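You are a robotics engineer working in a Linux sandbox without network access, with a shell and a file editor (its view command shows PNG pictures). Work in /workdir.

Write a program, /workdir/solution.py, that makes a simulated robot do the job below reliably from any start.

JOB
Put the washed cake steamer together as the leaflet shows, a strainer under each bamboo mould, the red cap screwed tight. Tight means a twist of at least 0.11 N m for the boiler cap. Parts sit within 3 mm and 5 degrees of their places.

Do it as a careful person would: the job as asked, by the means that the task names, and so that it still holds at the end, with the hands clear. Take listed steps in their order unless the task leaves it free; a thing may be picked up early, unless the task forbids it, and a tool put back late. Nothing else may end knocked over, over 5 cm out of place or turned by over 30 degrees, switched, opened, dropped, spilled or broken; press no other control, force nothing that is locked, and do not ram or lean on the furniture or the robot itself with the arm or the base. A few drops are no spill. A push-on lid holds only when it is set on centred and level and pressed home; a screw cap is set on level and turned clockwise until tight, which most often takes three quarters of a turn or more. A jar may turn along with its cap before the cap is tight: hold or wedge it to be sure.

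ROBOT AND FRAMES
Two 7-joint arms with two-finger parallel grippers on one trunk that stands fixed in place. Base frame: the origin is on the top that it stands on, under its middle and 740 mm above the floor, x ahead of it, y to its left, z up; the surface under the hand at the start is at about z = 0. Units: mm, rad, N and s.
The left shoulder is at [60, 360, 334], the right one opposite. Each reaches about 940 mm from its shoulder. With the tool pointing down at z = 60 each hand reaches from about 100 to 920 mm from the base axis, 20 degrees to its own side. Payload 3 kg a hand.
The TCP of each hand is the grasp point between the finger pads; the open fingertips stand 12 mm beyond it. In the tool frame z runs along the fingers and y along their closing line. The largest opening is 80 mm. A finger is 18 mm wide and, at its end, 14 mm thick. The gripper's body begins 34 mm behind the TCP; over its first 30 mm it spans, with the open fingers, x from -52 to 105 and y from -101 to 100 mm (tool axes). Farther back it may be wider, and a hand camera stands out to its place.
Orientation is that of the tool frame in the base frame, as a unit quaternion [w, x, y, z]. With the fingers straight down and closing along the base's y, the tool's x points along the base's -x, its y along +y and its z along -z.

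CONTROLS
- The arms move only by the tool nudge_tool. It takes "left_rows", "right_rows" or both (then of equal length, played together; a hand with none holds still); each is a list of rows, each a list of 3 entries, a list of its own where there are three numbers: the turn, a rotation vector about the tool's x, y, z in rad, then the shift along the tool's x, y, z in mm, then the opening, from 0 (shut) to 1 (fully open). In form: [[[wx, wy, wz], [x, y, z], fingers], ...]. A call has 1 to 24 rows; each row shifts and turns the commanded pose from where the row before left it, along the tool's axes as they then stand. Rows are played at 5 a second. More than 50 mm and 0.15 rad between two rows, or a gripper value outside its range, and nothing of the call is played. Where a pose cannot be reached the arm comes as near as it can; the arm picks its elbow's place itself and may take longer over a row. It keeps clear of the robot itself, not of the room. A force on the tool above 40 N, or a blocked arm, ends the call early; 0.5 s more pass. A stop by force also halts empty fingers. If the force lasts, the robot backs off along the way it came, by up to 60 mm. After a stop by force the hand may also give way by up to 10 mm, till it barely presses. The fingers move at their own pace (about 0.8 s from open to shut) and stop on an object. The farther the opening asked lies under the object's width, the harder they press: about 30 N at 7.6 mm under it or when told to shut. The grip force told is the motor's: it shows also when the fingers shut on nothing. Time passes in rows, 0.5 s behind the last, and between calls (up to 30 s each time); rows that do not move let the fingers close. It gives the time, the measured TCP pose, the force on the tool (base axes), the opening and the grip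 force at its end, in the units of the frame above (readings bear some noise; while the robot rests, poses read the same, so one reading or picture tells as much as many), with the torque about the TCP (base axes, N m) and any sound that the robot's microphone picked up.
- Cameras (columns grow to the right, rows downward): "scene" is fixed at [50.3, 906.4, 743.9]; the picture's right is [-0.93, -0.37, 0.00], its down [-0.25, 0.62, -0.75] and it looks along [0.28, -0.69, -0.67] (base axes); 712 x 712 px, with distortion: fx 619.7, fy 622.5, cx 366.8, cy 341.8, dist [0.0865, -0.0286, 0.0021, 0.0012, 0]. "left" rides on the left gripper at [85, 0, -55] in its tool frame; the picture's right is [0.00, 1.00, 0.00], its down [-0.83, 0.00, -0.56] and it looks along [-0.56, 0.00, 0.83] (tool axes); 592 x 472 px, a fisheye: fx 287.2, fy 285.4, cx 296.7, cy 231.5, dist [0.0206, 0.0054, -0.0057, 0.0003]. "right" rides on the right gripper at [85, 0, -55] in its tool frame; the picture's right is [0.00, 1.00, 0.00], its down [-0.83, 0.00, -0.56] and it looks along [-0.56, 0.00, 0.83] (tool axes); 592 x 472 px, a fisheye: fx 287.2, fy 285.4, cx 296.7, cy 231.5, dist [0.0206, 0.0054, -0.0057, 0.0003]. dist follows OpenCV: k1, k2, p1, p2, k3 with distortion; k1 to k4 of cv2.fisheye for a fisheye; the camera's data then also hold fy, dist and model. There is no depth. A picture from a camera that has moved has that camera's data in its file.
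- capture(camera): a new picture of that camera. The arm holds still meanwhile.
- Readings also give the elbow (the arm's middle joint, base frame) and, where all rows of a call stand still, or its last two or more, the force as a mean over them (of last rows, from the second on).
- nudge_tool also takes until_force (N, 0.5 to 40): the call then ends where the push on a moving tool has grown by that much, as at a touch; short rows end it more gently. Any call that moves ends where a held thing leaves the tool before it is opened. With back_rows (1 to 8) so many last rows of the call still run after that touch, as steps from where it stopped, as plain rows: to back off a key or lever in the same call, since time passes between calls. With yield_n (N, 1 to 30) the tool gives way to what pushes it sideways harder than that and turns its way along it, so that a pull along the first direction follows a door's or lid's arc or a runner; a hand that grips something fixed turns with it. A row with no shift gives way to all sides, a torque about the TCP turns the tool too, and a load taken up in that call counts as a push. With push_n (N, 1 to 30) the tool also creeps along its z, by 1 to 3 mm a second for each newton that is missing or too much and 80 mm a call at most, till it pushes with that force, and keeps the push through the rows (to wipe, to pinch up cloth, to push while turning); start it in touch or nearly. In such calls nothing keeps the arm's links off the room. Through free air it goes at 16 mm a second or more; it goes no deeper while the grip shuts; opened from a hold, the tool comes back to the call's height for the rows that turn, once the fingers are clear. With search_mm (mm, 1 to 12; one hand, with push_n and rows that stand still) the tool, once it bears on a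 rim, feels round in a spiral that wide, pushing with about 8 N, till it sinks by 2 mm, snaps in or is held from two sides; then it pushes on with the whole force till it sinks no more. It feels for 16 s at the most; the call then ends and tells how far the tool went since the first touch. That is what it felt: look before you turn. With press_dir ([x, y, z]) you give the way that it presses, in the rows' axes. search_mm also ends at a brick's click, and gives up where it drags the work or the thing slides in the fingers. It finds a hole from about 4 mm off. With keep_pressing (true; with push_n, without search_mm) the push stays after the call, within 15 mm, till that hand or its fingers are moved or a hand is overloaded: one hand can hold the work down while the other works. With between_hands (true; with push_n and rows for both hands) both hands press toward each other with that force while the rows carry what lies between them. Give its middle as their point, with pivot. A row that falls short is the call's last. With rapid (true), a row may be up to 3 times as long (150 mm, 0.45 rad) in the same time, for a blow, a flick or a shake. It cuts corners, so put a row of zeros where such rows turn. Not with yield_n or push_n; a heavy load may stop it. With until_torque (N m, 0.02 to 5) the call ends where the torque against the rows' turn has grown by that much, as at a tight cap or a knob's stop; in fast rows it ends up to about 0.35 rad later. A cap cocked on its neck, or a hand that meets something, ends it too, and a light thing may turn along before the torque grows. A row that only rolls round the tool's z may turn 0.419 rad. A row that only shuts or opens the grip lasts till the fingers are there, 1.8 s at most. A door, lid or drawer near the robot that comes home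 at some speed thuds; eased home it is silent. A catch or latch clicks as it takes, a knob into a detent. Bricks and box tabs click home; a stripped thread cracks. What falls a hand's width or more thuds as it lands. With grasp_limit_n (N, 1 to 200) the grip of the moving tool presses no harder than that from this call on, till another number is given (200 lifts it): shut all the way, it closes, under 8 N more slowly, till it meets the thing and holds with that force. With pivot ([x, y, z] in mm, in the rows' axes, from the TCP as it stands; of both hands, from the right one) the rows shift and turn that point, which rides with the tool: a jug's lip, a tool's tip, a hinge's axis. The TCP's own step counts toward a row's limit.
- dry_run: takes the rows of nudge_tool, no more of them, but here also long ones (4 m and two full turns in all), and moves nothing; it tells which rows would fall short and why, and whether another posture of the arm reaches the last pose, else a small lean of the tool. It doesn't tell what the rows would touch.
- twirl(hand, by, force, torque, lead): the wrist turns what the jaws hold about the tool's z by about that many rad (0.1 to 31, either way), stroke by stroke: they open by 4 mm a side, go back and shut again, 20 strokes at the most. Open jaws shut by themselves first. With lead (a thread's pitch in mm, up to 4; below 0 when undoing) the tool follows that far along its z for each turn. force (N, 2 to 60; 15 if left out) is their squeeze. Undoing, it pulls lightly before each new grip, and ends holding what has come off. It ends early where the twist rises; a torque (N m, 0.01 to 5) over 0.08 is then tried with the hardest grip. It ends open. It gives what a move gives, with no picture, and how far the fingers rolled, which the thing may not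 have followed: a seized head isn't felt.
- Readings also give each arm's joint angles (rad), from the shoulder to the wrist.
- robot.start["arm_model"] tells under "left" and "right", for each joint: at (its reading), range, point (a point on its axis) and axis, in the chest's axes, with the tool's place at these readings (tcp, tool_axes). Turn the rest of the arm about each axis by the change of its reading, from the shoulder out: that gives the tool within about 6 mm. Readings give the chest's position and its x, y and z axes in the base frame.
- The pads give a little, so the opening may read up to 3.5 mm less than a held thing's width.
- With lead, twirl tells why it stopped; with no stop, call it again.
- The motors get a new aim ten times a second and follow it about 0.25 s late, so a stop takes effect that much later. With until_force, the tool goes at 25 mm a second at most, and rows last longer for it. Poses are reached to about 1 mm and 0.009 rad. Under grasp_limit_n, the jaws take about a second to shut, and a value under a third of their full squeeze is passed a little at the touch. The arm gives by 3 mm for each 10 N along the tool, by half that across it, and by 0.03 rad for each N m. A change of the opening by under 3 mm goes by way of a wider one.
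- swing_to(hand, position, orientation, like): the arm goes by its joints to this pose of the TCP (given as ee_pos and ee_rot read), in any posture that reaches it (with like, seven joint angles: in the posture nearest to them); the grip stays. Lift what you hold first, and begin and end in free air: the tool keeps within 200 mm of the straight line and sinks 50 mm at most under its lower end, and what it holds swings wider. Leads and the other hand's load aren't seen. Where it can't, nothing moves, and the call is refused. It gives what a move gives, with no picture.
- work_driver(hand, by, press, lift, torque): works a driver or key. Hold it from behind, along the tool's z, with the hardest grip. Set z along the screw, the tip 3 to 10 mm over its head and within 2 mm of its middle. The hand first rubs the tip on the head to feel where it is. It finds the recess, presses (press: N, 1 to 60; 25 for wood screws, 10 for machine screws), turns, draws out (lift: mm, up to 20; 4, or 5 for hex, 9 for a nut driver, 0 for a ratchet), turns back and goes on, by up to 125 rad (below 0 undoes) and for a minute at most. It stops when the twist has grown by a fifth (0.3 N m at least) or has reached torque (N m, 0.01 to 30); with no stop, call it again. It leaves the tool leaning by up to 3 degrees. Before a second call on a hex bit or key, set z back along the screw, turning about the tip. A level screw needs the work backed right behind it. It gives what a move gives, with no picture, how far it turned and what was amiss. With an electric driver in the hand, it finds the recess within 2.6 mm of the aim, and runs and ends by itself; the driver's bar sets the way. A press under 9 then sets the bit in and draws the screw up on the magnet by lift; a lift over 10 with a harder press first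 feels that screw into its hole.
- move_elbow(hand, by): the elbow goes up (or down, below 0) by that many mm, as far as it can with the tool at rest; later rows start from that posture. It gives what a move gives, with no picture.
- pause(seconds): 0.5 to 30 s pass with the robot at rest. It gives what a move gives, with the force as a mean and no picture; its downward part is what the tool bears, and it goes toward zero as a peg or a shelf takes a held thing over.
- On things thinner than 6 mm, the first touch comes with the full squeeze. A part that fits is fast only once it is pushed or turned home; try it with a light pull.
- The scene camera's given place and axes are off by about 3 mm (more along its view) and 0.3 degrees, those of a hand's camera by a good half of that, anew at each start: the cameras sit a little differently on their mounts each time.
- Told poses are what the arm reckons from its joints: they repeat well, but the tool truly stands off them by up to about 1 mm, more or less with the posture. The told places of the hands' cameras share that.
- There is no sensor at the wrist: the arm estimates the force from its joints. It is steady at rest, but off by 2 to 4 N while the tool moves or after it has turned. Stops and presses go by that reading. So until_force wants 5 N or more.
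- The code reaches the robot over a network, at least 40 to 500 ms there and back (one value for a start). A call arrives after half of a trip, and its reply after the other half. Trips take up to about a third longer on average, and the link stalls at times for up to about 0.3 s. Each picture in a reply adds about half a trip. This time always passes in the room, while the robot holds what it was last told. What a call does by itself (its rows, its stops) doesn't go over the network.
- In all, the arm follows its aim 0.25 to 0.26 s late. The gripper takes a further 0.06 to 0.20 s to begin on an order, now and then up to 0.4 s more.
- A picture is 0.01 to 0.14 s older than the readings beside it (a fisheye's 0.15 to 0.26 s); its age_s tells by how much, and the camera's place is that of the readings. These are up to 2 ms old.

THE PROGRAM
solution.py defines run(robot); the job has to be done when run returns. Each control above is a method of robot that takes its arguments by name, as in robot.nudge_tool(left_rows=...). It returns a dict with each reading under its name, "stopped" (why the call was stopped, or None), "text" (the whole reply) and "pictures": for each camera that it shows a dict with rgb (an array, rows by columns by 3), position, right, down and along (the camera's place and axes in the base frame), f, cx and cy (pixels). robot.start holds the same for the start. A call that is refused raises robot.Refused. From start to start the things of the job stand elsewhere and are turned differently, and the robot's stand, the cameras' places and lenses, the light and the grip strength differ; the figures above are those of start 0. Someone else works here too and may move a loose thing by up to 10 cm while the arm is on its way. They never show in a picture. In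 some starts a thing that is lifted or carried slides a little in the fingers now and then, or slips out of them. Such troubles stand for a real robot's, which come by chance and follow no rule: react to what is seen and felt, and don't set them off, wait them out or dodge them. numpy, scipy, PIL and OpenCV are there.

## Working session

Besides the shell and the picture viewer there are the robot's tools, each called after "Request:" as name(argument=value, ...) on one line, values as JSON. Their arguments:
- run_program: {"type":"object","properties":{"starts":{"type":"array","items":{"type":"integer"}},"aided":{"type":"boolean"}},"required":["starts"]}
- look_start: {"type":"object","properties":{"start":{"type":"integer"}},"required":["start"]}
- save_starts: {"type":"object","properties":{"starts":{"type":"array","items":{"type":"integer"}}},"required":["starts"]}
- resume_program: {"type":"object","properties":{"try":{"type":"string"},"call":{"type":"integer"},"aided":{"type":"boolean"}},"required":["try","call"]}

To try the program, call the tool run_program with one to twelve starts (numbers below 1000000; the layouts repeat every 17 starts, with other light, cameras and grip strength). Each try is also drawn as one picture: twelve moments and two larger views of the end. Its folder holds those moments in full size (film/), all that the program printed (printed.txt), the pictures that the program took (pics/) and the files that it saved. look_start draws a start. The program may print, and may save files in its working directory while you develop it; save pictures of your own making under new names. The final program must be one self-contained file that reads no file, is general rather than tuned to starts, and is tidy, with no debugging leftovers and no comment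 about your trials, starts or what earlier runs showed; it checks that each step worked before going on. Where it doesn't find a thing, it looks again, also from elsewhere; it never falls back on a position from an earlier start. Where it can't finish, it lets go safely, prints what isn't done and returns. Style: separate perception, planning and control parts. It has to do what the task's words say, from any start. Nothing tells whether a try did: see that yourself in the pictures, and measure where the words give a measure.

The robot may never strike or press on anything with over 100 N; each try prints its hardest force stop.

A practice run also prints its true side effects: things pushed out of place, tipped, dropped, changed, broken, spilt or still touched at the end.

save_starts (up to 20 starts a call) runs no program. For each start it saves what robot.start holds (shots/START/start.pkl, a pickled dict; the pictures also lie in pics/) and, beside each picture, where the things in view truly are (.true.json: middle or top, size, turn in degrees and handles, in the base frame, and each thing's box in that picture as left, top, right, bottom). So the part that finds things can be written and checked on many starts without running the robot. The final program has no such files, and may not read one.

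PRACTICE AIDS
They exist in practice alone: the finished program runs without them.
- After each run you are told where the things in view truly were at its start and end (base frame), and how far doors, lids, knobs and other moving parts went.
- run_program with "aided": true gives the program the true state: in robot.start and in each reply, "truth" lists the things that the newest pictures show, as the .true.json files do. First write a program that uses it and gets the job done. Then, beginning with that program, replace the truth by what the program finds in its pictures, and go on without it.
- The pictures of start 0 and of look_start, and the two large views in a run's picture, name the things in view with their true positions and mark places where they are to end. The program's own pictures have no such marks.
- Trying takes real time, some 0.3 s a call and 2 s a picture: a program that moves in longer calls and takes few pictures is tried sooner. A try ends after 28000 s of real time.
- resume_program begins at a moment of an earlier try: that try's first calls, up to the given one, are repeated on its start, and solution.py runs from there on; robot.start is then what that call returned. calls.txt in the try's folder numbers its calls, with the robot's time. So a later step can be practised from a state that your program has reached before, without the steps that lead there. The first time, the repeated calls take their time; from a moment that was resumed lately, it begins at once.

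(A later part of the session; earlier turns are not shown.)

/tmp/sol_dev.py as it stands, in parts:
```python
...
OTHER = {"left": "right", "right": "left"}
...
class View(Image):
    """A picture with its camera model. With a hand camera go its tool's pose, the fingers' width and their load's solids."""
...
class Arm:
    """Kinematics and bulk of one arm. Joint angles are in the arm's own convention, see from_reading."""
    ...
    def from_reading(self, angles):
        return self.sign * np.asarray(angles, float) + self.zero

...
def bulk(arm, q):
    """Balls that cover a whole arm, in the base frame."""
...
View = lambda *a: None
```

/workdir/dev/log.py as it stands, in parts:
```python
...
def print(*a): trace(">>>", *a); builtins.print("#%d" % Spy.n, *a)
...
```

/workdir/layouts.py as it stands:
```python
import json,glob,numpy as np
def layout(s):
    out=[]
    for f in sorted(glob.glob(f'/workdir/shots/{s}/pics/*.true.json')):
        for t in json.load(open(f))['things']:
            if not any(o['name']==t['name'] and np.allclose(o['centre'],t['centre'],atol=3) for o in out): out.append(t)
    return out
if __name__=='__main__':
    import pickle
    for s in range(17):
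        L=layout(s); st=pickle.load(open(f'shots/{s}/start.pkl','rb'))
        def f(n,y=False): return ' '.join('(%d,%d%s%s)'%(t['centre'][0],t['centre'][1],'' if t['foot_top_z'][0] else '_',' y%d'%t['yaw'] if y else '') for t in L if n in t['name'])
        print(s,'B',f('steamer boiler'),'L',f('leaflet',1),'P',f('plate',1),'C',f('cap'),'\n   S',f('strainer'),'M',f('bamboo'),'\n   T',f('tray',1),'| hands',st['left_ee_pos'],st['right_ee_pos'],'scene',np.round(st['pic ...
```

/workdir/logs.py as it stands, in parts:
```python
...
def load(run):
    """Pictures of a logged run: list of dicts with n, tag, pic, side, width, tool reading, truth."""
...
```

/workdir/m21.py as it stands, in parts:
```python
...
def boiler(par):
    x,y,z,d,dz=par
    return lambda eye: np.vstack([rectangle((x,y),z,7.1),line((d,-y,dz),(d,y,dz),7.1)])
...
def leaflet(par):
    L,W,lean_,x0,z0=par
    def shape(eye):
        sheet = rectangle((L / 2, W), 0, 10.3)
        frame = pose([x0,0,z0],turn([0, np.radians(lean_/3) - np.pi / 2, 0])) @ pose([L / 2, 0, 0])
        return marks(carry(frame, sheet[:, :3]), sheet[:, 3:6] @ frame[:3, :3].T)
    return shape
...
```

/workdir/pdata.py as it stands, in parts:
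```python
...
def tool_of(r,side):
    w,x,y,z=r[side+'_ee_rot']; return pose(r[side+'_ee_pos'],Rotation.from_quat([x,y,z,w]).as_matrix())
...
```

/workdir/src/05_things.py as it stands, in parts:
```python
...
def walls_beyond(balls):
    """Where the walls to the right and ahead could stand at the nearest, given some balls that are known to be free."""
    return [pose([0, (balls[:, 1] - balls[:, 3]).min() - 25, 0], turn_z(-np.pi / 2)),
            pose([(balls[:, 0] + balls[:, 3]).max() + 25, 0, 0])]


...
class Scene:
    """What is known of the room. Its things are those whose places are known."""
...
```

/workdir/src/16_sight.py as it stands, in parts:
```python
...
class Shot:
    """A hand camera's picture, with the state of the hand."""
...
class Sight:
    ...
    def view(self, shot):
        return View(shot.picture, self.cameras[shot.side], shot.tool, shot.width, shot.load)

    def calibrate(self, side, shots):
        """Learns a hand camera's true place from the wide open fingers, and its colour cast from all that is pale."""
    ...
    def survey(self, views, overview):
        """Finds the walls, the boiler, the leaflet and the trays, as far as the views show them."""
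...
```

```bash
cd /workdir && cat src/15_map.py src/16_sight.py src/20_arm.py
```

```text
# ======================================================================================
# Perception: searching the table
# ======================================================================================

class TopView:
    """What some views show of level planes over a part of the table: x along the columns, y along the rows."""

    CELL, MARGIN = 2.0, 150

    def __init__(self, views, low, high):
        self.views, self.layers = views, {}
        self.grid = np.dstack(np.meshgrid(*(np.arange(a, b, self.CELL) for a, b in zip(low, high))))

    def layer(self, z):
        """The edges' directions and the tints, from the views that see each cell best, with an empty margin."""
        if z not in self.layers:
            points = np.dstack([self.grid, np.full(self.grid.shape[:2], z)])
            total, weights = 0.0, 0.0
            for view in self.views:
                pixels = view.project(points)
                weight = cv2.erode(sample(view.open_pixels, pixels, cv2.INTER_NEAREST), np.ones((3, 3)))
                weight = (weight * (unit(view.position - points)[..., 2] ** 3 * 350 / abs(view.position[2] - z)) ** 2)[..., None]
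                total = total + weight * np.dstack([Image(sample(view.rgb, pixels)).directions, sample(view.tints, pixels)])
                weights = weights + weight
            layer = np.moveaxis(total / (weights + 0.01), 2, 0)
            self.layers[z] = np.pad(layer, ((0, 0), (self.MARGIN,) * 2, (self.MARGIN,) * 2)).astype(np.float32, order="C")
        return self.layers[z]

    def agreement(self, shape, at):
        """For each cell how well the views show the level parts of a shape that has been shifted there."""
        rows = shape(carry(invert(at), 2000 * UP)[0])
        points, tangents, looks = carry(at, rows[:, :3]), rows[:, 3:6] @ at[:3, :3].T, rows[:, 6].astype(int)
        cells, levels = np.round(points[:, :2] / self.CELL).astype(int), 6 * np.round(points[:, 2] / 6)
        height, width = self.grid.shape[:2]
        total, count = np.zeros((height, width), np.float32), 0
        for z in np.unique(levels):
            chosen = np.flatnonzero((levels == z) & (looks != SPOT) & (np.abs(tangents[:, 2]) < 0.1))
            if len(chosen) < 0.08 * len(rows):
                continue
            for (column, row), (x, y, _), look in zip(cells[chosen] + self.MARGIN, tangents[chosen], looks[chosen]):
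                seen = self.layer(z)[:, row:row + height, column:column + width]
                total += float(y * y - x * x) * seen[0] - float(2 * x * y) * seen[1] if look == EDGE else seen[1 + look]
            count += len(chosen)
        return total / max(count, 1)

    def proposals(self, shape, poses, count, apart):
        """The likeliest places for a shape in any of some poses over the origin, as poses."""
        best, which = np.full(self.grid.shape[:2], -1.0), np.zeros(self.grid.shape[:2], int)
        for number, at in enumerate(poses):
            score = self.agreement(shape, at)
            which[score > best] = number
            best = np.maximum(best, score)
        rows, columns = np.nonzero((best == ndimage.maximum_filter(best, int(2 * apart / self.CELL) + 1)) & (best > 0.1))
        order = np.argsort(-best[rows, columns])[:count]
        return [shifted(poses[which[cell]], np.append(self.grid[cell], 0)) for cell in zip(rows[order], columns[order])]

    def wall(self, direction):
        """The frame of the green wall that crosses the map, facing against a direction along x or y; None if none is seen."""
        green, along_wall = self.layer(0)[-1, self.MARGIN:-self.MARGIN, self.MARGIN:-self.MARGIN], abs(direction[1])
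        profile = np.percentile(green, 60, axis=along_wall)
        inside = (self.grid @ direction).mean(along_wall)[ndimage.minimum_filter(profile, 15) > 0.4]
        if not len(inside):
            return None
        return pose(np.append(direction * (inside.min() - 7 * self.CELL), 0), turn_z(np.arctan2(direction[1], direction[0])))


# ======================================================================================
# Perception: keeping the scene up to date
# ======================================================================================

TABLE = np.array([(-90.0, -860.0), (880.0, 720.0)])     # the corners of what is surveyed
FOUND, STILL_THERE = 0.52, 0.4      # the scores of a thing that is new, and of one where it is expected


@dataclass
class Shot:
    """A hand camera's picture, with the state of the hand."""
    side: str
    picture: dict
    tool: np.ndarray
    width: float
    load: list


def spins(degrees, at=np.eye(4)):
    return [pose(rotation=turn_z(angle)) @ at for angle in np.radians(degrees)]


def stances(kind, fallen):
    """Poses in which a thing can rest on the origin."""
    if kind is PLATE:
        return [spins(range(0, 180, 4))]
    lying = spins(range(0, 180 if kind is MOULD else 360, 10), tipped(kind, np.pi / 2))
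    return [[pose()], lying, [tipped(kind, np.pi)]][:1 if not fallen else 2 if kind is MOULD else 3]


def nearest_views(views, point, count=2):
    return sorted((view for view in views if view.sees(point[None])[0]),
                  key=lambda view: np.linalg.norm(view.position - point))[:count]


def fit_thing(views, kind, starts, play, hiders=(), frame=None):
    """Fits a thing. A round one keeps the spin of the first start, whichever way its holes are turned."""
    turns = spins(range(0, 60, 10) if kind is STRAINER else [0])
    play = np.append(play[:5], max(play[5], 0.05)) if kind is STRAINER else play
    match = fit(views, SHAPES[kind], [start @ spin for start in starts for spin in turns], play, hiders, frame)
    if kind is not PLATE:
        match.pose = pose(match.pose[:3, 3], starts[0][:3, :3] @ aligned(match.pose[:3, 2] @ starts[0][:3, :3]))
    return match


class Sight:
    def __init__(self, scene):
        self.scene = scene
        self.cameras = {side: Camera() for side in OTHER}

    def view(self, shot):
        return View(shot.picture, self.cameras[shot.side], shot.tool, shot.width, shot.load)

    def calibrate(self, side, shots):
        """Learns a hand camera's true place from the wide open fingers, and its colour cast from all that is pale."""
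        views = [View(shot.picture) for shot in shots]
        for view, shot in zip(views, shots):
            view.position, view.axes = carry(invert(shot.tool), view.position)[0], view.axes @ shot.tool[:3, :3]
        pads = fit(views, pads_shape, [pose()], spread(1.6, 1.6), tries=2000)
        logs = np.vstack([view.logs[::4, ::4].reshape(-1, 3) for view in views])
        casts = logs - logs.mean(1, keepdims=True)
        pale = (np.linalg.norm(casts, axis=1) < 0.25) & (logs.mean(1) > 4.6) & (logs.max(1) < 5.5)
        self.cameras[side] = Camera(-pads.pose[:3, 3] * (pads.score > FOUND), np.exp(-np.median(casts[pale], 0)))

    def hiders(self, *without):
        """The solids that may stand before what is looked at."""
        scene = self.scene
        feet = [Solid(pose(shoulder * [1, 1, 0]), 68, 0, shoulder[2]) for shoulder in scene.shoulders]
        boiler = [] if scene.boiler is None else [Solid(scene.boiler, BOILER_HALF - 4, 0, BOILER_RIM - 4)]
        return feet + boiler + scene.fixtures() + scene.thing_solids(*without)

    # ---- the furniture

    def survey(self, views, overview):
        """Finds the walls, the boiler, the leaflet and the trays, as far as the views show them."""
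        scene, top = self.scene, TopView(views, *TABLE)
        right = TopView(views, (150, TABLE[0, 1]), (600, -420)).wall(np.array([0, -1]))
        right = scene.walls[0] if right is None else right
        front = TopView(views, (620, right[1, 3] + 30), (TABLE[1, 0], right[1, 3] + 260)).wall(np.array([1, 0]))
        scene.walls = [right, scene.walls[1] if front is None else front]
        scene.boiler = scene.leaflet = None
        boiler = fit(views, open_boiler_shape, top.proposals(boiler_shape, spins(range(0, 360, 4)), 3, 10), spread(2, spin=0.02))
        if boiler.score < FOUND:
            return
        scene.boiler = pose(boiler.pose[:3, 3] * [1, 1, 0], boiler.pose[:3, :3])
        ahead = TopView(views, (boiler.pose[0, 3] + 160, TABLE[0, 1]), TABLE[1])
        starts = [shifted(start, (0, aside, 0)) for aside in (0, -150, 150)
                  for start in ahead.proposals(leaflet_shape, spins(range(-21, 22, 3)), 6, 30)]
        leaflet = fit([*views, overview], leaflet_shape, starts, spread((4, 40), spin=0.02), self.hiders(), tries=2000)
        if leaflet.score < 0.62:
            return
        scene.leaflet = leaflet.pose
        trays = [fit(views, tray_shape, [start], spread(2, spin=0.02), self.hiders())
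                 for start in top.proposals(tray_shape, spins(range(-90, 90, 3)), 4, 100)]
        trays = [tray for tray in trays if not scene.on_boiler(tray.pose[:3, 3]) and tray.score > FOUND]
        scene.trays = [pose(tray.pose[:3, 3] * [1, 1, 0], tray.pose[:3, :3]) for tray in trays[:2]]

    def locate_boiler(self, views):
        """Measures the boiler near its last place, or else wherever it is now. Tells whether it has."""
        scene = self.scene
        hiders = scene.thing_solids()
        match = fit(views, boiler_shape, [scene.boiler], spread(2.5, 0.7, spin=0.015), hiders, tries=2000)
        if match.score < 0.45:
            top = TopView(views, scene.boiler[:2, 3] - 300, scene.boiler[:2, 3] + 300)
            starts = top.proposals(boiler_shape, spins(range(-40, 41, 4), pose(rotation=scene.boiler[:3, :3])), 3, 10)
            match = fit(views, boiler_shape, starts, spread(2, spin=0.02))
        if match.score > 0.45:
            scene.move_boiler(pose(match.pose[:3, 3] * [1, 1, 0], match.pose[:3, :3]))
        return match.score > 0.45

    # ---- the loose things

    def take_stock(self, views, low, high):
        """Enters what stands between two corners and is not yet known. One too many of a kind has been moved."""
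        scene, top = self.scene, TopView(views, low, high)
        for kind in COUNTS:
            if not scene.missing(kind) and not scene.loose(kind):
                continue
            matches = [match for poses in stances(kind, scene.missing(kind) and scene.disturbed)
                       for match in self.strangers(views, top, kind, poses)]
            for match in sorted(matches, key=lambda match: -match.score):
                thing = Thing(kind, match.pose)
                if self.is_vacant(thing) and (scene.missing(kind) or self.forget_absent(views, thing)):
                    scene.things.append(thing)

    def strangers(self, views, top, kind, poses):
        """Good matches for a kind of thing, in one of some stances, at vacant places."""
        scene, hiders = self.scene, self.hiders()
        for level in (2, BOILER_RIM + 2)[:1 + scene.disturbed]:
            for start in top.proposals(SHAPES[kind], [shifted(at, level * UP) for at in poses], 2 if kind is PLATE else 30, 12):
                ground = scene.ground(start[:3, 3])
                thing = Thing(kind, shifted(start, (ground - level) * UP))
                if abs(ground - level) < 10 and self.is_vacant(thing):
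                    play = spread(2.5, 2.5, 0.06, 0.05) if scene.disturbed and scene.missing(kind) else spread(2, 1, 0.015, 0.05)
                    match = fit_thing(nearest_views(views, thing.middle), kind, [thing.pose], play, hiders)
                    if match.score > FOUND and match.in_view > 0.55:
                        yield match

    def is_vacant(self, thing):
        """Whether nothing that is known stands in a thing's place."""
        solids = self.hiders() + self.scene.boiler_solids()
        return min(solid.distance(thing.middle[None])[0] for solid in solids) > min(thing.kind.radius - 3, thing.kind.height / 2 - 4)

    def forget_absent(self, views, newcomer):
        """Forgets the nearest loose thing like a newcomer that the views do not show at its place. Tells whether there was one."""
        for thing in sorted(self.scene.loose(newcomer.kind), key=lambda thing: np.linalg.norm(thing.middle - newcomer.middle)):
            if np.linalg.norm(thing.middle - newcomer.middle) < 220 and not self.locate(nearest_views(views, thing.middle), thing):
                self.scene.things.remove(thing)
                return True
        return False

    def locate(self, views, thing, play=None, least=STILL_THERE):
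        """Measures a thing near its last place. Tells whether it is still there."""
        if play is None:
            tilt = 0.02 if thing.kind is PLATE or lean(thing.pose) > 0.05 else 0.004
            play = spread(2.2, 0.8, tilt, 0.03 * (thing.kind is PLATE or thing.quarters == 1))
        match = fit_thing(views, thing.kind, [thing.pose], play, self.hiders(thing))
        if match.score > least:
            thing.pose = match.pose
        return match.score > least

    def find_on_seat(self, views, kind, seat):
        """Enters and gives a thing that is found on or just over a seat, where none is known; None if there is none."""
        thing = Thing(kind, shifted(seat, 3 * UP))
        if any(np.linalg.norm(other.middle - thing.middle) < 20 for other in self.scene.things if other.kind is kind):
            return None
        if not self.locate(views, thing, spread(2, 3, 0.06, 0.02), 0.6):
            return None
        self.scene.things.append(thing)
        return thing

    def locate_plate(self, views, plate):
        """Measures the fitted plate, and with it the boiler. Tells whether it has."""
        seen = Thing(PLATE, plate.pose)
        match = fit_thing(views, PLATE, [seen.pose], spread(2.5, 0.8, 0.004, 0.015), self.scene.thing_solids(plate))
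        if match.score > STILL_THERE:
            seen.pose = match.pose
            self.scene.move_boiler(settled(seen, 0) @ invert(settled(plate, 0)) @ self.scene.boiler)
        return match.score > STILL_THERE

    def in_hand(self, view, kind, grasp):
        """The tool's pose in the frame of the thing that it holds, which may have slid down in the fingers."""
        at = view.tool @ invert(grasp)
        across = view.tool[:3, 1]
        ahead = unit(np.cross(across, at[:3, 2]))
        frame = pose(view.tool[:3, 3], np.column_stack([ahead, across, np.cross(ahead, across)]))
        view.load, spin = [], 0.03 * (kind is PLATE)
        kept = fit_thing([view], kind, [at], spread((1, 0.5), 0.8, (0.008, 0.012), spin), frame=frame)
        slides = [shifted(at, -way * UP) for way in np.arange(2, min(kind.height, 32), 6)]
        slid = fit_thing([view], kind, slides, spread((2.5, 0.5), 2, (0.015, 0.07), 4 * spin), frame=frame)
        match = slid if slid.edges > kept.edges + 0.04 else kept
        at = match.pose if match.score > STILL_THERE else at
        view.load = solids_of(Thing(kind, at))
        return invert(at) @ view.tool

    def locate_seat(self, views, thing, guess, support):
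        """The seat for a held thing, measured on the neck, nozzle or strainer that it goes over; None if that is not there."""
        kind, hiders = thing.kind, self.scene.thing_solids(thing, support)
        if kind is MOULD:
            match, rise = fit_thing(views, STRAINER, [guess], spread(2.5, 0.7, 0.01), hiders), 0
        else:
            shape, rise = (neck_shape, CAP_SEAT[2]) if kind is CAP else (nozzle_shape, NOZZLE_FOOT)
            match = fit(views, shape, [shifted(guess, -rise * UP)], spread(3, 0.7), hiders, tries=2000)
        return pose(match.pose[:3, 3] + rise * UP, guess[:3, :3]) if match.score > STILL_THERE else None
# ======================================================================================
# Planning: the arms
# ======================================================================================

class Arm:
    """Kinematics and bulk of one arm. Joint angles are in the arm's own convention, see from_reading."""

    LINKS = ((0, 0, 0), (0, 0, -1), (0, 316, 1), (82.5, 0, 1), (-82.5, 384, -1), (0, 0, 1), (88, 0, 1))
    TOOL_LENGTH = 207.0
    CONVENTION = {"left": ((-1, 1, -1, -1, -1, -1, -1), -1), "right": ((1, 1, 1, -1, 1, -1, 1), 1)}
    # link, x, y, z, radius; link 0 is the fixed foot
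    BALLS = np.array([
        (0, 0, 0, -310, 74), (0, 0, 0, -240, 62), (0, -50, 38, -300, 62), (0, -50, -38, -300, 62),
        (0, -105, 38, -295, 60), (0, -105, -38, -295, 60),
        (1, 0, 0, -190, 60), (1, 0, -10, -140, 60), (1, 0, -45, -80, 58), (1, 0, -70, 0, 58), (1, 0, -25, 0, 60),
        (2, 0, 0, 25, 60), (2, 0, 0, 70, 58), (2, 0, -80, 45, 58), (2, 0, -135, 10, 60), (2, 0, -185, 0, 60),
        (3, 0, 0, -100, 60), (3, 20, 15, -55, 56), (3, 82, 60, 0, 54), (3, 82, 20, 0, 54),
        (4, 0, 0, 20, 54), (4, 0, 0, 60, 54), (4, -55, 55, 25, 54), (4, -82, 100, 0, 58),
        (5, 0, 0, -225, 58), (5, 0, 35, -185, 48), (5, 0, 68, -140, 36), (5, 0, 82, -100, 34), (5, 0, 86, -60, 34),
        (5, 0, 78, 0, 50), (5, 0, 35, 0, 50),
        (6, 0, 0, 5, 50), (6, 45, 5, 5, 48), (6, 88, 35, 0, 48), (6, 88, -10, 0, 48),
        (7, 0, 0, 75, 46), (7, 35, 35, 82, 28), (7, 52, 52, 84, 20)], float)

    def __init__(self, side, model, chest):
        sign, mirror = self.CONVENTION[side]
        self.side = side
        self.sign = np.array(sign, float)
        self.zero = np.array([0, 0, 0, 0, 0, np.pi, mirror * np.pi / 4])
        self.shoulder = np.array(model["point"][0], float) + chest
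        self.tool = pose([0, 0, self.TOOL_LENGTH], turn_z(mirror * 0.75 * np.pi))
        self.low, self.high = np.sort(self.from_reading(np.array(model["range"]).T), axis=0)
        self.high[5] = np.pi        # a loaded arm does not swing through the stretched wrist
        self.link, self.radii = self.BALLS[:, 0].astype(int), self.BALLS[:, 4]
        sideways = np.isin(self.link, (2, 4, 6))[:, None]
        self.centres = self.BALLS[:, 1:4] * np.where(sideways, [1, 1, mirror], [1, mirror, 1])

    def from_reading(self, angles):
        return self.sign * np.asarray(angles, float) + self.zero

    def to_reading(self, q):
        return (q - self.zero) * self.sign

    def step(self, index, angle):
        offset, length, twist = self.LINKS[index]
        c, s, flat = np.cos(angle), np.sin(angle), 1 - abs(twist)
        T = np.zeros(np.shape(angle) + (4, 4))
        T[..., 0, 0], T[..., 0, 1], T[..., 0, 3] = c, -s, offset
        T[..., 1, 0], T[..., 1, 1], T[..., 1, 2], T[..., 1, 3] = s * flat, c * flat, -twist, -twist * length
        T[..., 2, 0], T[..., 2, 1], T[..., 2, 2], T[..., 2, 3] = s * twist, c * twist, flat, flat * length
        T[..., 3, 3] = 1
        return T

    def frames(self, q):
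        """The foot, the seven links and the tool, for any array of postures."""
        q = np.asarray(q, float)
        chain = [np.broadcast_to(pose(self.shoulder), q.shape[:-1] + (4, 4))]
        for index in range(7):
            chain.append(chain[-1] @ self.step(index, q[..., index]))
        return np.stack(chain + [chain[-1] @ self.tool], axis=-3)

    def tool_pose(self, q):
        return self.frames(q)[..., 8, :, :]

    def ball_centres(self, frames):
        at = frames[..., self.link, :3, :]
        return np.einsum("...ij,...j->...i", at[..., :3], self.centres) + at[..., 3]

    def slack(self, q):
        """Angle from each posture to its nearest joint limit."""
        return np.minimum(q - self.low, self.high - q).min(-1)

    def postures(self, targets, samples):
        """All postures that reach each of some tool poses, with the last joint sampled: target numbers, postures."""
        number = np.repeat(np.arange(len(targets)), samples)
        q7 = np.tile(np.linspace(self.low[6], self.high[6], samples), len(targets))
        wrist = targets[number] @ invert(self.tool) @ invert(self.step(6, q7))
        to_shoulder = np.einsum("nji,nj->ni", wrist[:, :3, :3], self.shoulder - wrist[:, :3, 3])
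        offset, upper, lower = self.LINKS[3][0], self.LINKS[2][1], self.LINKS[4][1]
        a, b = np.hypot(offset, upper), np.hypot(offset, lower)
        with np.errstate(invalid="ignore"):
            inner = np.arccos((a * a + b * b - (to_shoulder ** 2).sum(1)) / (2 * a * b))
            q4 = inner + np.arctan2(upper, offset) + np.arctan2(lower, offset) - 2 * np.pi
            across = offset - offset * np.cos(q4) - upper * np.sin(q4)
            along = offset * np.sin(q4) - upper * np.cos(q4) - lower
            first = np.arcsin(to_shoulder[:, 2] / across)
        found = []
        for q5 in (first, wrap(np.pi - first)):
            q6 = np.arctan2(along, across * np.cos(q5)) - np.arctan2(to_shoulder[:, 1], to_shoulder[:, 0])
            q6 = wrap(q6 - 1.87) + 1.87
            R = (wrist @ invert(self.step(3, q4) @ self.step(4, q5) @ self.step(5, q6)))[:, :3, :3]
            for flip in (1, -1):
                q1 = np.arctan2(flip * R[:, 1, 2], flip * R[:, 0, 2])
                q2 = flip * np.arccos(np.clip(R[:, 2, 2], -1, 1))
                q3 = np.arctan2(flip * R[:, 2, 1], -flip * R[:, 2, 0])
                found.append(np.stack([q1, q2, q3, q4, q5, q6, q7], 1))
        found = np.concatenate(found)
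        valid = self.slack(np.nan_to_num(found, nan=np.inf)) > 0
        return np.tile(number, 4)[valid], found[valid]

    def track(self, q, targets):
        """Postures along a list of tool poses, with the least joint motion; and how far they fall short (mm)."""
        path, short = [], 0.0
        for target in targets:
            for _ in range(3):
                frames = self.frames(q)
                axes, points, tool = frames[..., 1:8, :3, 2], frames[..., 1:8, :3, 3], frames[..., 8, :, :]
                J = np.concatenate([np.cross(axes, tool[..., None, :3, 3] - points), 300 * axes], -1)
                spin = 0.5 * np.cross(tool[..., :3, :3], target[..., :3, :3], axis=-2).sum(-1)
                error = np.concatenate([target[..., :3, 3] - tool[..., :3, 3], 300 * spin], -1)
                gain = np.linalg.solve(np.swapaxes(J, -1, -2) @ J + 25 * np.eye(6), error[..., None])
                q = np.clip(q + (J @ gain)[..., 0], self.low, self.high)
            short = np.maximum(short, np.linalg.norm(error, axis=-1))
            path.append(q)
        return np.stack(path, -2), short
```

```bash
cd /workdir && cat fake.py dev/truthsight.py dev/log.py build.py ed.py pdata.py logs.py
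```

```text
"""A kinematic stand-in for the robot, to test planning and the control flow."""
import build,pickle,sys,time,numpy as np
from layouts import layout
S=build.load(['/workdir/dev/truthsight.py']); globals().update({k:v for k,v in S.__dict__.items() if not k.startswith('__')})
KINDS={"boiler cap":CAP,"nozzle plate":PLATE,"steam strainer":STRAINER,"bamboo mould":MOULD}
EXTRA={0:[(54,96)],2:[(113,232)]}
class Fake:
    class Refused(Exception): pass
    def __init__(s,n,drops=0.0,seed=0):
        s.start=st=pickle.load(open(f'shots/{n}/start.pkl','rb')); s.rng=np.random.default_rng(seed); s.drops=drops
        s.arms={h:Arm(h,st['arm_model'][h],np.array(st['chest position'])) for h in OTHER}
        s.q={h:s.arms[h].from_reading(st[h+'_joint angles']) for h in OTHER}; s.w={h:80.0 for h in OTHER}
        s.aim={h:s.arms[h].tool_pose(s.q[h]) for h in OTHER}
        s.held={h:None for h in OTHER}; s.calls=s.pics=s.turned=0; s.things=[]; s.trays=[]
        for t in layout(n):
            c,y=t['centre'],np.radians(t['yaw'])
            if 'steamer boiler' in t['name']: s.boiler=pose([c[0],c[1],0],turn_z(y))
            elif 'leaflet' in t['name']: s.leaflet=pose([c[0],c[1],0],turn_z(y+np.pi/2))@pose([-96.5,0,0])
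            elif 'tray' in t['name']: s.trays.append(pose([c[0],c[1],0],turn_z(y+np.pi/2)))
            elif t['name'] in KINDS: s.things.append(Thing(KINDS[t['name']],pose([*c[:2],t['foot_top_z'][0]],turn_z(y))))
        by=s.boiler[1,3]; s.walls=[pose([0,by-560,0],turn_z(-np.pi/2)),pose([797,0,0])]
        if len(s.trays)<2: s.trays.append(pose([350,by+320,0]))
        more=list(EXTRA.get(n,[]))+[(470,by+150)]
        while sum(t.kind is STRAINER for t in s.things)<4: s.things.append(Thing(STRAINER,pose([*more.pop(0),0])))
        s.scene=Scene(np.array(st['pictures']['scene']['position']),[],s.boiler,s.leaflet,s.trays,s.walls,s.things,True)
        st.update(s.reply())
        for p in st['pictures'].values(): p['fake']=s
    def reply(s,stopped=None,**more):
        r=dict(stopped=stopped,text=stopped or '',**more); s.calls+=1
        for h in OTHER:
            T=s.arms[h].tool_pose(s.q[h]); x,y,z,w=Rotation.from_matrix(T[:3,:3]).as_quat()
            r.update({h+'_ee_pos':T[:3,3],h+'_ee_rot':[w,x,y,z],h+'_joint angles':s.arms[h].to_reading(s.q[h]),h+'_width':s.w[h]})
            if s.held[h]: s.held[h][0].pose=T@s.held[h][1]
        return r
    def swing_to(s,hand,position,orientation,like):
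        if s.held[hand] and s.held[hand][0].kind is not PLATE and s.rng.random()<s.drops:
            t=s.held[hand][0]; at=t.middle; s.held[hand]=None; s.w[hand]=0; q=s.rng.integers(1,2+(t.kind is not MOULD))
            for _ in range(200):
                p=at+s.rng.normal(0,45,3); t.pose=pose([p[0],p[1],s.scene.ground(p)],turn_z(s.rng.uniform(0,6.3)))@tipped(t.kind,q*np.pi/2)
                ends=np.array([t.pose[:3,3]+t.pose[:3,2]*k*t.kind.height for k in (0.2,0.5,0.8)])
                feet=[Solid(pose([60,y,0]),75,0,300) for y in (-360,360)]
                if not s.scene.on_boiler(p) and min(o.distance(ends).min() for o in solids_in(s.scene,t)+feet)>t.kind.radius: break
            print('    drop',t.kind.name,np.round(t.middle),q); s.drops/=3
            return s.reply('the thing left')
        s.q[hand]=s.arms[hand].from_reading(like); s.aim[hand]=s.arms[hand].tool_pose(s.q[hand]); return s.reply()
    def dry_run(s,**kw): return dict(text='every row is in reach')
    def floor(s,t):
        if s.scene.on_boiler(t.middle): return {CAP:109,PLATE:86.5}.get(t.kind,99.5)
        return s.scene.ground(t.middle)
    def nudge_tool(s,until_force=None,**kw):
        h='left' if 'left_rows' in kw else 'right'; rows=kw[h+'_rows']; assert 1<=len(rows)<=24
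        for r in rows:
            assert np.linalg.norm(r[1])<=50 and np.linalg.norm(r[0])<=0.15 and 0<=r[2]<=1,r
            s.aim[h]=s.aim[h]@pose(r[1],turn(r[0])); s.q[h]=s.arms[h].track(s.q[h],[s.aim[h]]*2)[0][-1]; T=s.arms[h].tool_pose(s.q[h])
            if r[2]>0.1:
                if s.held[h]:
                    t=s.held[h][0]
                    if lean(t.pose)>0.05: print('    let go',t.kind.name,'at lean %.0f'%np.degrees(lean(t.pose)),'tool lean %.0f'%(180-np.degrees(lean(T))))
                    t.pose=settled(t,s.floor(t))
                s.held[h]=None; s.w[h]=r[2]*80
            elif not s.held[h]:
                near=[t for t in s.things if solids_of(t)[-5 if t.kind is PLATE else 0].distance(T[None,:3,3])[0]<4]
                s.w[h]=2*near[0].kind.radius-1 if near else 0
                if near: s.held[h]=(near[0],invert(T)@near[0].pose)
            s.reply(); s.calls-=1
            if until_force and s.held[h]:
                t=s.held[h][0]; low=t.middle[2]-(tipped(t.kind,lean(t.pose))@[0,0,t.kind.height/2,1])[2]
                if low<s.floor(t)+1.2: s.aim[h]=T; return s.reply('the force on the tool changed by as much as was asked')
        return s.reply()
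    def twirl(s,hand,by,**kw):
        r=min(by,max(14-s.turned,0.03)); s.turned+=r
        s.aim[hand]=shifted(s.aim[hand],-r/2*UP); s.q[hand]=s.arms[hand].track(s.q[hand],[s.aim[hand]]*2)[0][-1]
        cap=[t for t in s.things if t.kind is CAP][0]; cap.pose=shifted(cap.pose,-r/2*UP)
        return s.reply('the twist at the wrist rose to the torque asked for' if r<by else None,**{'fingers rolled':r})
    def capture(s,camera):
        s.pics+=1; return dict(pictures={camera:dict(fake=s)})
if __name__=='__main__':
    for n in map(int,sys.argv[2:]):
        f=Fake(n%17,float(sys.argv[1]),n); t0=time.time(); job=Job(f); job.run()
        print(n,'done',[int(st.thing is not None) for st in job.steps],'calls',f.calls,'pics',f.pics,'%.0fs'%(time.time()-t0),flush=True)


# ---------------------------------------------------------------- stand-in for perception with the kinematic fake
class Sight:
    def __init__(self, scene): self.scene = scene
    def view(self, shot):
        class V: pass
        v = V(); v.fake = shot.picture["fake"]; v.position = carry(shot.tool, HAND_CAMERA)[0]; v.tool = shot.tool; return v
    def calibrate(self, *a): pass
    def survey(self, views, o):
        sc, f = self.scene, views[0].fake
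        sc.boiler, sc.leaflet, sc.trays, sc.walls = f.boiler, f.leaflet, f.trays, f.walls
    def take_stock(self, views, low, high):
        for t in views[0].fake.things:
            if self.scene.missing(t.kind) and (t.middle[:2] > low).all() and (t.middle[:2] < high).all() and not any(np.linalg.norm(o.middle - t.middle) < 15 for o in self.scene.things):
                self.scene.things.append(Thing(t.kind, t.pose.copy()))
    def locate(self, views, thing, play=None):
        for t in views[0].fake.things:
            if t.kind is thing.kind and np.linalg.norm(t.middle - thing.middle) < 9 and t.quarters == thing.quarters:
                thing.pose = pose(t.pose[:3, 3], thing.pose[:3, :3] @ aligned(t.pose[:3, 2] @ thing.pose[:3, :3])) if t.kind is not PLATE else t.pose.copy(); return True
        return False
    def find_on_seat(self, *a): return None
    def locate_plate(self, *a): return True
    def locate_boiler(self, *a): return True
    def in_hand(self, view, kind, grasp): return grasp
    def locate_seat(self, views, thing, guess, support): return guess
View = lambda *a: None


# ---------------------------------------------------------------- development only
import pickle, time, traceback, sys, builtins
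LOG = []; TRACE = []
_KINDS = {"boiler cap": CAP, "nozzle plate": PLATE, "steam strainer": STRAINER, "bamboo mould": MOULD}
def trace(*a): TRACE.append(" ".join(map(str, a)))
def print(*a): trace(">>>", *a); builtins.print("#%d" % Spy.n, *a)
def _brief(reply, side):
    if side + "_ee_pos" not in reply: return reply["text"][:200] if "pictures" not in reply or not reply["pictures"] else ""
    extra = [l for l in reply["text"].split("\n") if not l.startswith(("chest", "left_", "right_", "time", "right joints", "left joints"))]
    return "%s w%.1f F%s %s" % (reply[side + "_ee_pos"], reply[side + "_width"], reply[side + "_wrist_force"], " | ".join(extra)[:330])
class Spy:
    n = 0; truth = None
    def __init__(self, robot):
        self._r, self.start, self.Refused = robot, robot.start, robot.Refused
        self._keep("start", {}, robot.start)
    def _keep(self, name, kw, reply):
        r = dict(reply); tag = [f.name for f in traceback.extract_stack()[:-2] if f.filename == __file__ and not f.name.startswith(("_", "<"))][-7:]
        r["pictures"] = {c: dict(p, rgb=cv2.imencode(".png", p["rgb"])[1]) for c, p in reply.get("pictures", {}).items()}
        LOG.append((Spy.n, name, kw, r, tag))
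    def __getattr__(self, name):
        def call(**kw):
            side = kw.get("hand") or kw.get("camera") or ("left" if "left_rows" in kw else "right")
            try: reply = getattr(self._r, name)(**kw)
            except self.Refused as e:
                trace("  #- %s REFUSED %s %s" % (name, e, kw)); raise
            Spy.n += 1
            self._keep(name, kw, reply)
            if "truth" in reply and name == "capture": Spy.truth = reply["truth"]
            note = ""
            if name == "swing_to": note = "dq%.3f" % np.abs(np.array(reply[side + "_joint angles"]) - kw["like"]).max()
            if name == "nudge_tool": note = "%d rows %s" % (len(kw[side + "_rows"]), {k: v for k, v in kw.items() if "rows" not in k} or "")
            trace("  #%d t%.0f %s %s %s %s %s" % (Spy.n, reply.get("time", 0), "/".join(LOG[-1][4][-4:-1]), name[:5], side[0], note, _brief(reply, side)))
            return reply
        return call
def _vs(kind, at):
    if not Spy.truth: return ""
    mid = Thing(kind, at).middle
    T = [t for t in Spy.truth if _KINDS.get(t["name"]) is kind]
    if not T: return "no truth"
    t = min(T, key=lambda t: np.linalg.norm(mid - t["centre"]))
    return "err %s (true tilt %s)" % (mid - t["centre"], t["tilt"])
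_fit_thing, _fit = fit_thing, fit
def fit_thing(views, kind, starts, play, hiders=(), frame=None):
    m = _fit_thing(views, kind, starts, play, hiders, frame); who = traceback.extract_stack()[-2].name
    if who != "strangers" or m.score > 0.42:
        trace("      %s %s %s lean %.1f moved %s e%.2f c%.2f v%.2f s%.2f %s" % (who, kind.name, m.pose[:3, 3], np.degrees(lean(m.pose)), (m.pose - starts[0])[:3, 3], m.edges, m.colours, m.in_view, m.score, _vs(kind, m.pose)))
    return m
def fit(views, shape, starts, *a, **k):
    m = _fit(views, shape, starts, *a, **k); who = traceback.extract_stack()[-2].name
    if who != "fit_thing" and len(starts):
        trace("      %s %s %s yaw %.1f moved %s e%.2f c%.2f v%.2f s%.2f" % (who, shape.__name__, m.pose[:3, 3], np.degrees(heading(m.pose)), (m.pose - starts[0])[:3, 3], m.edges, m.colours, m.in_view, m.score))
    return m
_misfit = misfit
def misfit(thing, seat):
    trace("      SITS", thing.kind.name, (thing.pose - seat)[:3, 3], "lean %.1f" % np.degrees(lean(thing.pose))); return _misfit(thing, seat)
_run = run
def run(robot):
    np.set_printoptions(precision=1, suppress=True, linewidth=200)
    try: _run(Spy(robot))
    except Exception: traceback.print_exc(file=sys.stdout)
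    finally:
        pickle.dump(LOG, open("log.pkl", "wb")); open("trace.txt", "w").write("\n".join(TRACE) + "\n")
        builtins.print("cpu %.0f s" % time.process_time())
import sys,glob,os
def source(extra=()):
    return ''.join(open(f).read() for f in sorted(glob.glob('/workdir/src/[0-9]*.py'))+list(extra))
def load(extra=()):
    import types
    m=types.ModuleType('sol'); sys.modules['sol']=m
    open('/tmp/sol_dev.py','w').write(source(extra))
    exec(compile(source(extra),'/tmp/sol_dev.py','exec'),m.__dict__); return m
if __name__=='__main__':
    open('/workdir/solution.py','w').write(source(['/workdir/dev/'+e+'.py' for e in sys.argv[1:]]))
def sub(f,a,b):
    f='/workdir/src/'+f; s=open(f).read(); assert s.count(a)==1,(f,a,s.count(a)); open(f,'w').write(s.replace(a,b))
def cut(f,a,b,new):
    """replace from the start of a up to the start of b"""
    f='/workdir/src/'+f; s=open(f).read(); assert s.count(a)==1,(f,a,s.count(a)); i=s.index(a); j=s.index(b,i+1) if b else len(s); open(f,'w').write(s[:i]+new+s[j:])
"""Logged pictures with truth, for offline perception work."""
import build,logs,glob,pickle,numpy as np,cv2,time,sys
S=build.load(); globals().update({k:v for k,v in S.__dict__.items() if not k.startswith('__')})
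np.set_printoptions(precision=2,suppress=True,linewidth=200)
KINDS={"boiler cap":CAP,"nozzle plate":PLATE,"steam strainer":STRAINER,"bamboo mould":MOULD}
RUNS=[r[5:] for r in sorted(glob.glob('runs/01[23]*')) if '47' not in r]
def tool_of(r,side):
    w,x,y,z=r[side+'_ee_rot']; return pose(r[side+'_ee_pos'],Rotation.from_quat([x,y,z,w]).as_matrix())
def view_of(p,err=None):
    if p['cam']=='scene': return View(p['pic'])
    return View(p['pic'],Camera() if err is None else err[p['cam']],tool_of(p['reading'],p['cam']),p['reading'][p['cam']+'_width'])
def true_pose(t,kind): return pose([t['centre'][0],t['centre'][1],(t['centre'][2]-kind.height/2+(t['foot_top_z'][0]+t['foot_top_z'][1]-kind.height)/1)/3 if False else (t['foot_top_z'][0]+t['foot_top_z'][1]-kind.height)/2],turn_z(np.radians(t['yaw'])))
def draw(view,shape,at,hiders=(),scale=3,box=None,im=None,pad=15):
    o=Outline(view,shape,at,hiders); px=o.pixels(at)
    if box is None:
        c=px.mean(0) if len(px) else view.middle; h=max(np.abs(px-c).max()+pad if len(px) else 200,30); box=(c[0]-h,c[1]-h,2*h)
    s=300/box[2] if scale==3 else scale; n=int(box[2]*s)
    g=np.stack(np.meshgrid(np.arange(n),np.arange(n)),-1)/s+box[:2]
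    im=sample((255*(view.rgb/255)**0.7).astype(np.uint8),g,cv2.INTER_CUBIC)
    for q,l in zip(px,o.looks): cv2.circle(im,tuple(np.int32((q-box[:2])*s*8)),8,[(0,255,255),(255,255,0),(0,0,255),(255,0,255)][l],-1,cv2.LINE_AA,3)
    return im
import os
def calib(run,P):
    f=f'/workdir/my/cal_{run}.pkl'
    if os.path.exists(f): return {k:Camera(*v) for k,v in pickle.load(open(f,'rb')).items()}
    err={}
    for side in OTHER:
        vs=[]
        for p in [p for p in P if p['cam']==side and p['reading'][side+'_width']>79][:4]:
            T=tool_of(p['reading'],side); v=View(p['pic']); v.position=carry(invert(T),v.position)[0]; v.axes=v.axes@T[:3,:3]; vs.append(v)
        logs_=np.vstack([v.logs[::4,::4].reshape(-1,3) for v in vs]); tint=logs_-logs_.mean(1,keepdims=True)
        pale=(np.linalg.norm(tint,axis=1)<0.25)&(logs_.mean(1)>4.6)&(logs_.max(1)<5.5)
        err[side]=(-fit(vs,pads_shape,[pose()],spread(1.6,1.6)).pose[:3,3],np.exp(-np.median(tint[pale],0)))
    pickle.dump(err,open(f,'wb')); return calib(run,P)
def true_scene(p):
    """things (not held), held thing, boiler, trays, leaflet"""
    sc=Scene(np.array([0,0,1000.]),[np.array([60,360,334.]),np.array([60,-360,334.])]); held=None
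    for t in p['truth']:
        c,y=t['centre'],np.radians(t['yaw'])
        if 'steamer boiler' in t['name']: sc.boiler=pose([c[0],c[1],0],turn_z(y))
        elif 'leaflet' in t['name']: sc.leaflet=pose([c[0],c[1],0],turn_z(y+np.pi/2))@pose([-96.5,0,0])
        elif 'tray' in t['name']: sc.trays.append(pose([c[0],c[1],0],turn_z(y+np.pi/2)))
        elif t['name'] in KINDS:
            k=KINDS[t['name']]; th=Thing(k,true_pose(t,k)); th.t=t
            if p['cam']!='scene' and p['reading'][p['cam']+'_gripper_force']>5 and np.linalg.norm(tool_of(p['reading'],p['cam'])[:3,3]-th.pose[:3,3]-k.grip*UP)<33 and p['reading'][p['cam']+'_width']>20: held=th
            else: sc.things.append(th)
    return sc,held
def true_hiders(sc,held,without=None):
    H=[s for t in sc.things+([held] if held else []) if t is not without for s in solids_of(t)]
    if sc.boiler is not None and without!='boiler': H+=[Solid(sc.boiler,BOILER_HALF-1,0,BOILER_RIM-1.5)]
    return H
import pickle,cv2,numpy as np
def load(run):
    """Pictures of a logged run: list of dicts with n, tag, pic, side, width, tool reading, truth."""
    L=pickle.load(open(f'/workdir/runs/{run}/log.pkl','rb')); last=L[0][3]; out=[]
    for n,name,kw,r,tag in L:
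        if 'left_ee_pos' in r: last=r
        for cam,p in r.get('pictures',{}).items():
            p=dict(p,rgb=cv2.imdecode(p['rgb'],cv2.IMREAD_UNCHANGED))
            out.append(dict(n=n,tag='/'.join(tag[-5:-2] if tag[-2:-1]==['capture'] else tag[-5:-2]),pic=p,cam=cam,reading=last,truth=r.get('truth')))
    return L[0][3],out
def sheet(imgs,labels,cols,fn,scale=1.0):
    imgs=[cv2.resize(i,None,fx=scale,fy=scale,interpolation=cv2.INTER_AREA) if scale!=1 else i for i in imgs]
    h=max(i.shape[0] for i in imgs); w=max(i.shape[1] for i in imgs); rows=-(-len(imgs)//cols)
    S=np.zeros((rows*h,cols*w,3),np.uint8)
    for k,(i,l) in enumerate(zip(imgs,labels)):
        if i.ndim==2: i=np.dstack([i]*3)
        y,x=k//cols*h,k%cols*w; S[y:y+i.shape[0],x:x+i.shape[1]]=i
        cv2.putText(S,str(l),(x+3,y+13),0,0.45,(0,0,0),3); cv2.putText(S,str(l),(x+3,y+13),0,0.45,(255,255,0),1)
    cv2.imwrite(fn,S[...,::-1])
```

```bash
cd /workdir && export OMP_NUM_THREADS=1 OPENBLAS_NUM_THREADS=1 && python3 build.py log && cat m31.py | head -30 && (nohup python3 fake.py 0 0 1 2 3 4 5 6 7 8 9 10 11 12 13 14 15 16 > my/fake0.txt 2>&1 &)
```

```text
from pdata import *
ims=[];labs=[]
for run in sys.argv[1:]:
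    st,P=logs.load(run)
    shots=[Shot(p['cam'],p['pic'],tool_of(p['reading'],p['cam']),p['reading'][p['cam']+'_width'],[]) for p in P if p['cam']!='scene' and p['n']<=20][:7]
    sc=Scene(np.array(st['pictures']['scene']['position']),[np.array([60,360,334.]),np.array([60,-360,334.])]); si=Sight(sc)
    for side in OTHER: si.calibrate(side,[s for s in shots if s.side==side])
    views=[si.view(s) for s in shots]; top=TopView(views,*TABLE)
    print(run,[None if w is None else w[:2,3] for w in (top.wall(np.array(d)) for d in ((0,-1),(1,0)))], si.cameras)
    g=top.layer(0)[-1,150:-150,150:-150]
    ims.append(np.uint8(g*255)[::-1]); labs.append(run)
logs.sheet(ims,labs,4,'my/a.png',0.7)
logs.sheet([v.rgb.clip(0,255).astype(np.uint8) for v in views],range(7),4,'my/b.png',0.6)
```

```bash
cd /workdir && export OMP_NUM_THREADS=1 OPENBLAS_NUM_THREADS=1 && cat > m36.py <<'EOF'
from pdata import *
for run in sys.argv[1:]:
    st,P=logs.load(run)
    shots=[Shot(p['cam'],p['pic'],tool_of(p['reading'],p['cam']),p['reading'][p['cam']+'_width'],[]) for p in P if p['cam']!='scene'][:7]
    arms={h:Arm(h,st['arm_model'][h],np.array(st['chest position'])) for h in OTHER}
    sc=Scene(np.array(st['pictures']['scene']['position']),[a.shoulder for a in arms.values()],walls=walls_beyond(np.vstack([bulk(a,a.from_reading(st[h+'_joint angles'])) for h,a in arms.items()]))); si=Sight(sc)
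    print(run,'initial',[w[:2,3] for w in sc.walls])
    for side in OTHER: si.calibrate(side,[s for s in shots if s.side==side])
    views=[si.view(s) for s in shots]
    ov=[p for p in P if p['cam']=='scene'][0]
    si.survey(views,View(ov['pic']))
    print('   ',[w[:2,3] for w in sc.walls], sc.boiler[:2,3], None if sc.leaflet is None else sc.leaflet[:2,3], [t[:2,3] for t in sc.trays])
EOF
python3 m36.py 014_start51 014_start52 014_start53 014_start54; cat my/fake0.txt
```

```text
014_start51 initial [array([   0.  , -567.09]), array([701.39,   0.  ])]
    [array([   0., -534.]), array([792.,   0.])] [335.14  24.98] [555.43  41.47] [array([355.07, 345.99]), array([ 353.78, -295.49])]
014_start52 initial [array([   0. , -512.9]), array([567.69,   0.  ])]
    [array([   0., -534.]), array([796.,   0.])] [334.65  25.85] [573.2   42.46] [array([355.35, 347.3 ]), array([ 348.66, -305.83])]
014_start53 initial [array([   0.  , -563.71]), array([567.44,   0.  ])]
    [array([   0., -634.]), array([796.,   0.])] [334.62 -74.59] [572.43 -86.61] [array([354.83, 246.02]), array([ 338.94, -405.18])]
014_start54 initial [array([   0.  , -540.13]), array([649.41,   0.  ])]
    [array([   0., -536.]), array([796.,   0.])] [334.89  25.56] [549.45  72.04] [array([315.36, 373.75]), array([ 355.15, -294.84])]
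The steamer is put together.
0 done [1, 1, 1, 1, 1, 1, 1, 1, 1, 1] calls 199 pics 92 25s
The steamer is put together.
1 done [1, 1, 1, 1, 1, 1, 1, 1, 1, 1] calls 208 pics 92 23s
The steamer is put together.
2 done [1, 1, 1, 1, 1, 1, 1, 1, 1, 1] calls 213 pics 93 22s
The steamer is put together.
3 done [1, 1, 1, 1, 1, 1, 1, 1, 1, 1] calls 198 pics 92 22s
The steamer is put together.
4 done [1, 1, 1, 1, 1, 1, 1, 1, 1, 1] calls 200 pics 92 22s
The steamer is put together.
5 done [1, 1, 1, 1, 1, 1, 1, 1, 1, 1] calls 198 pics 92 18s
```

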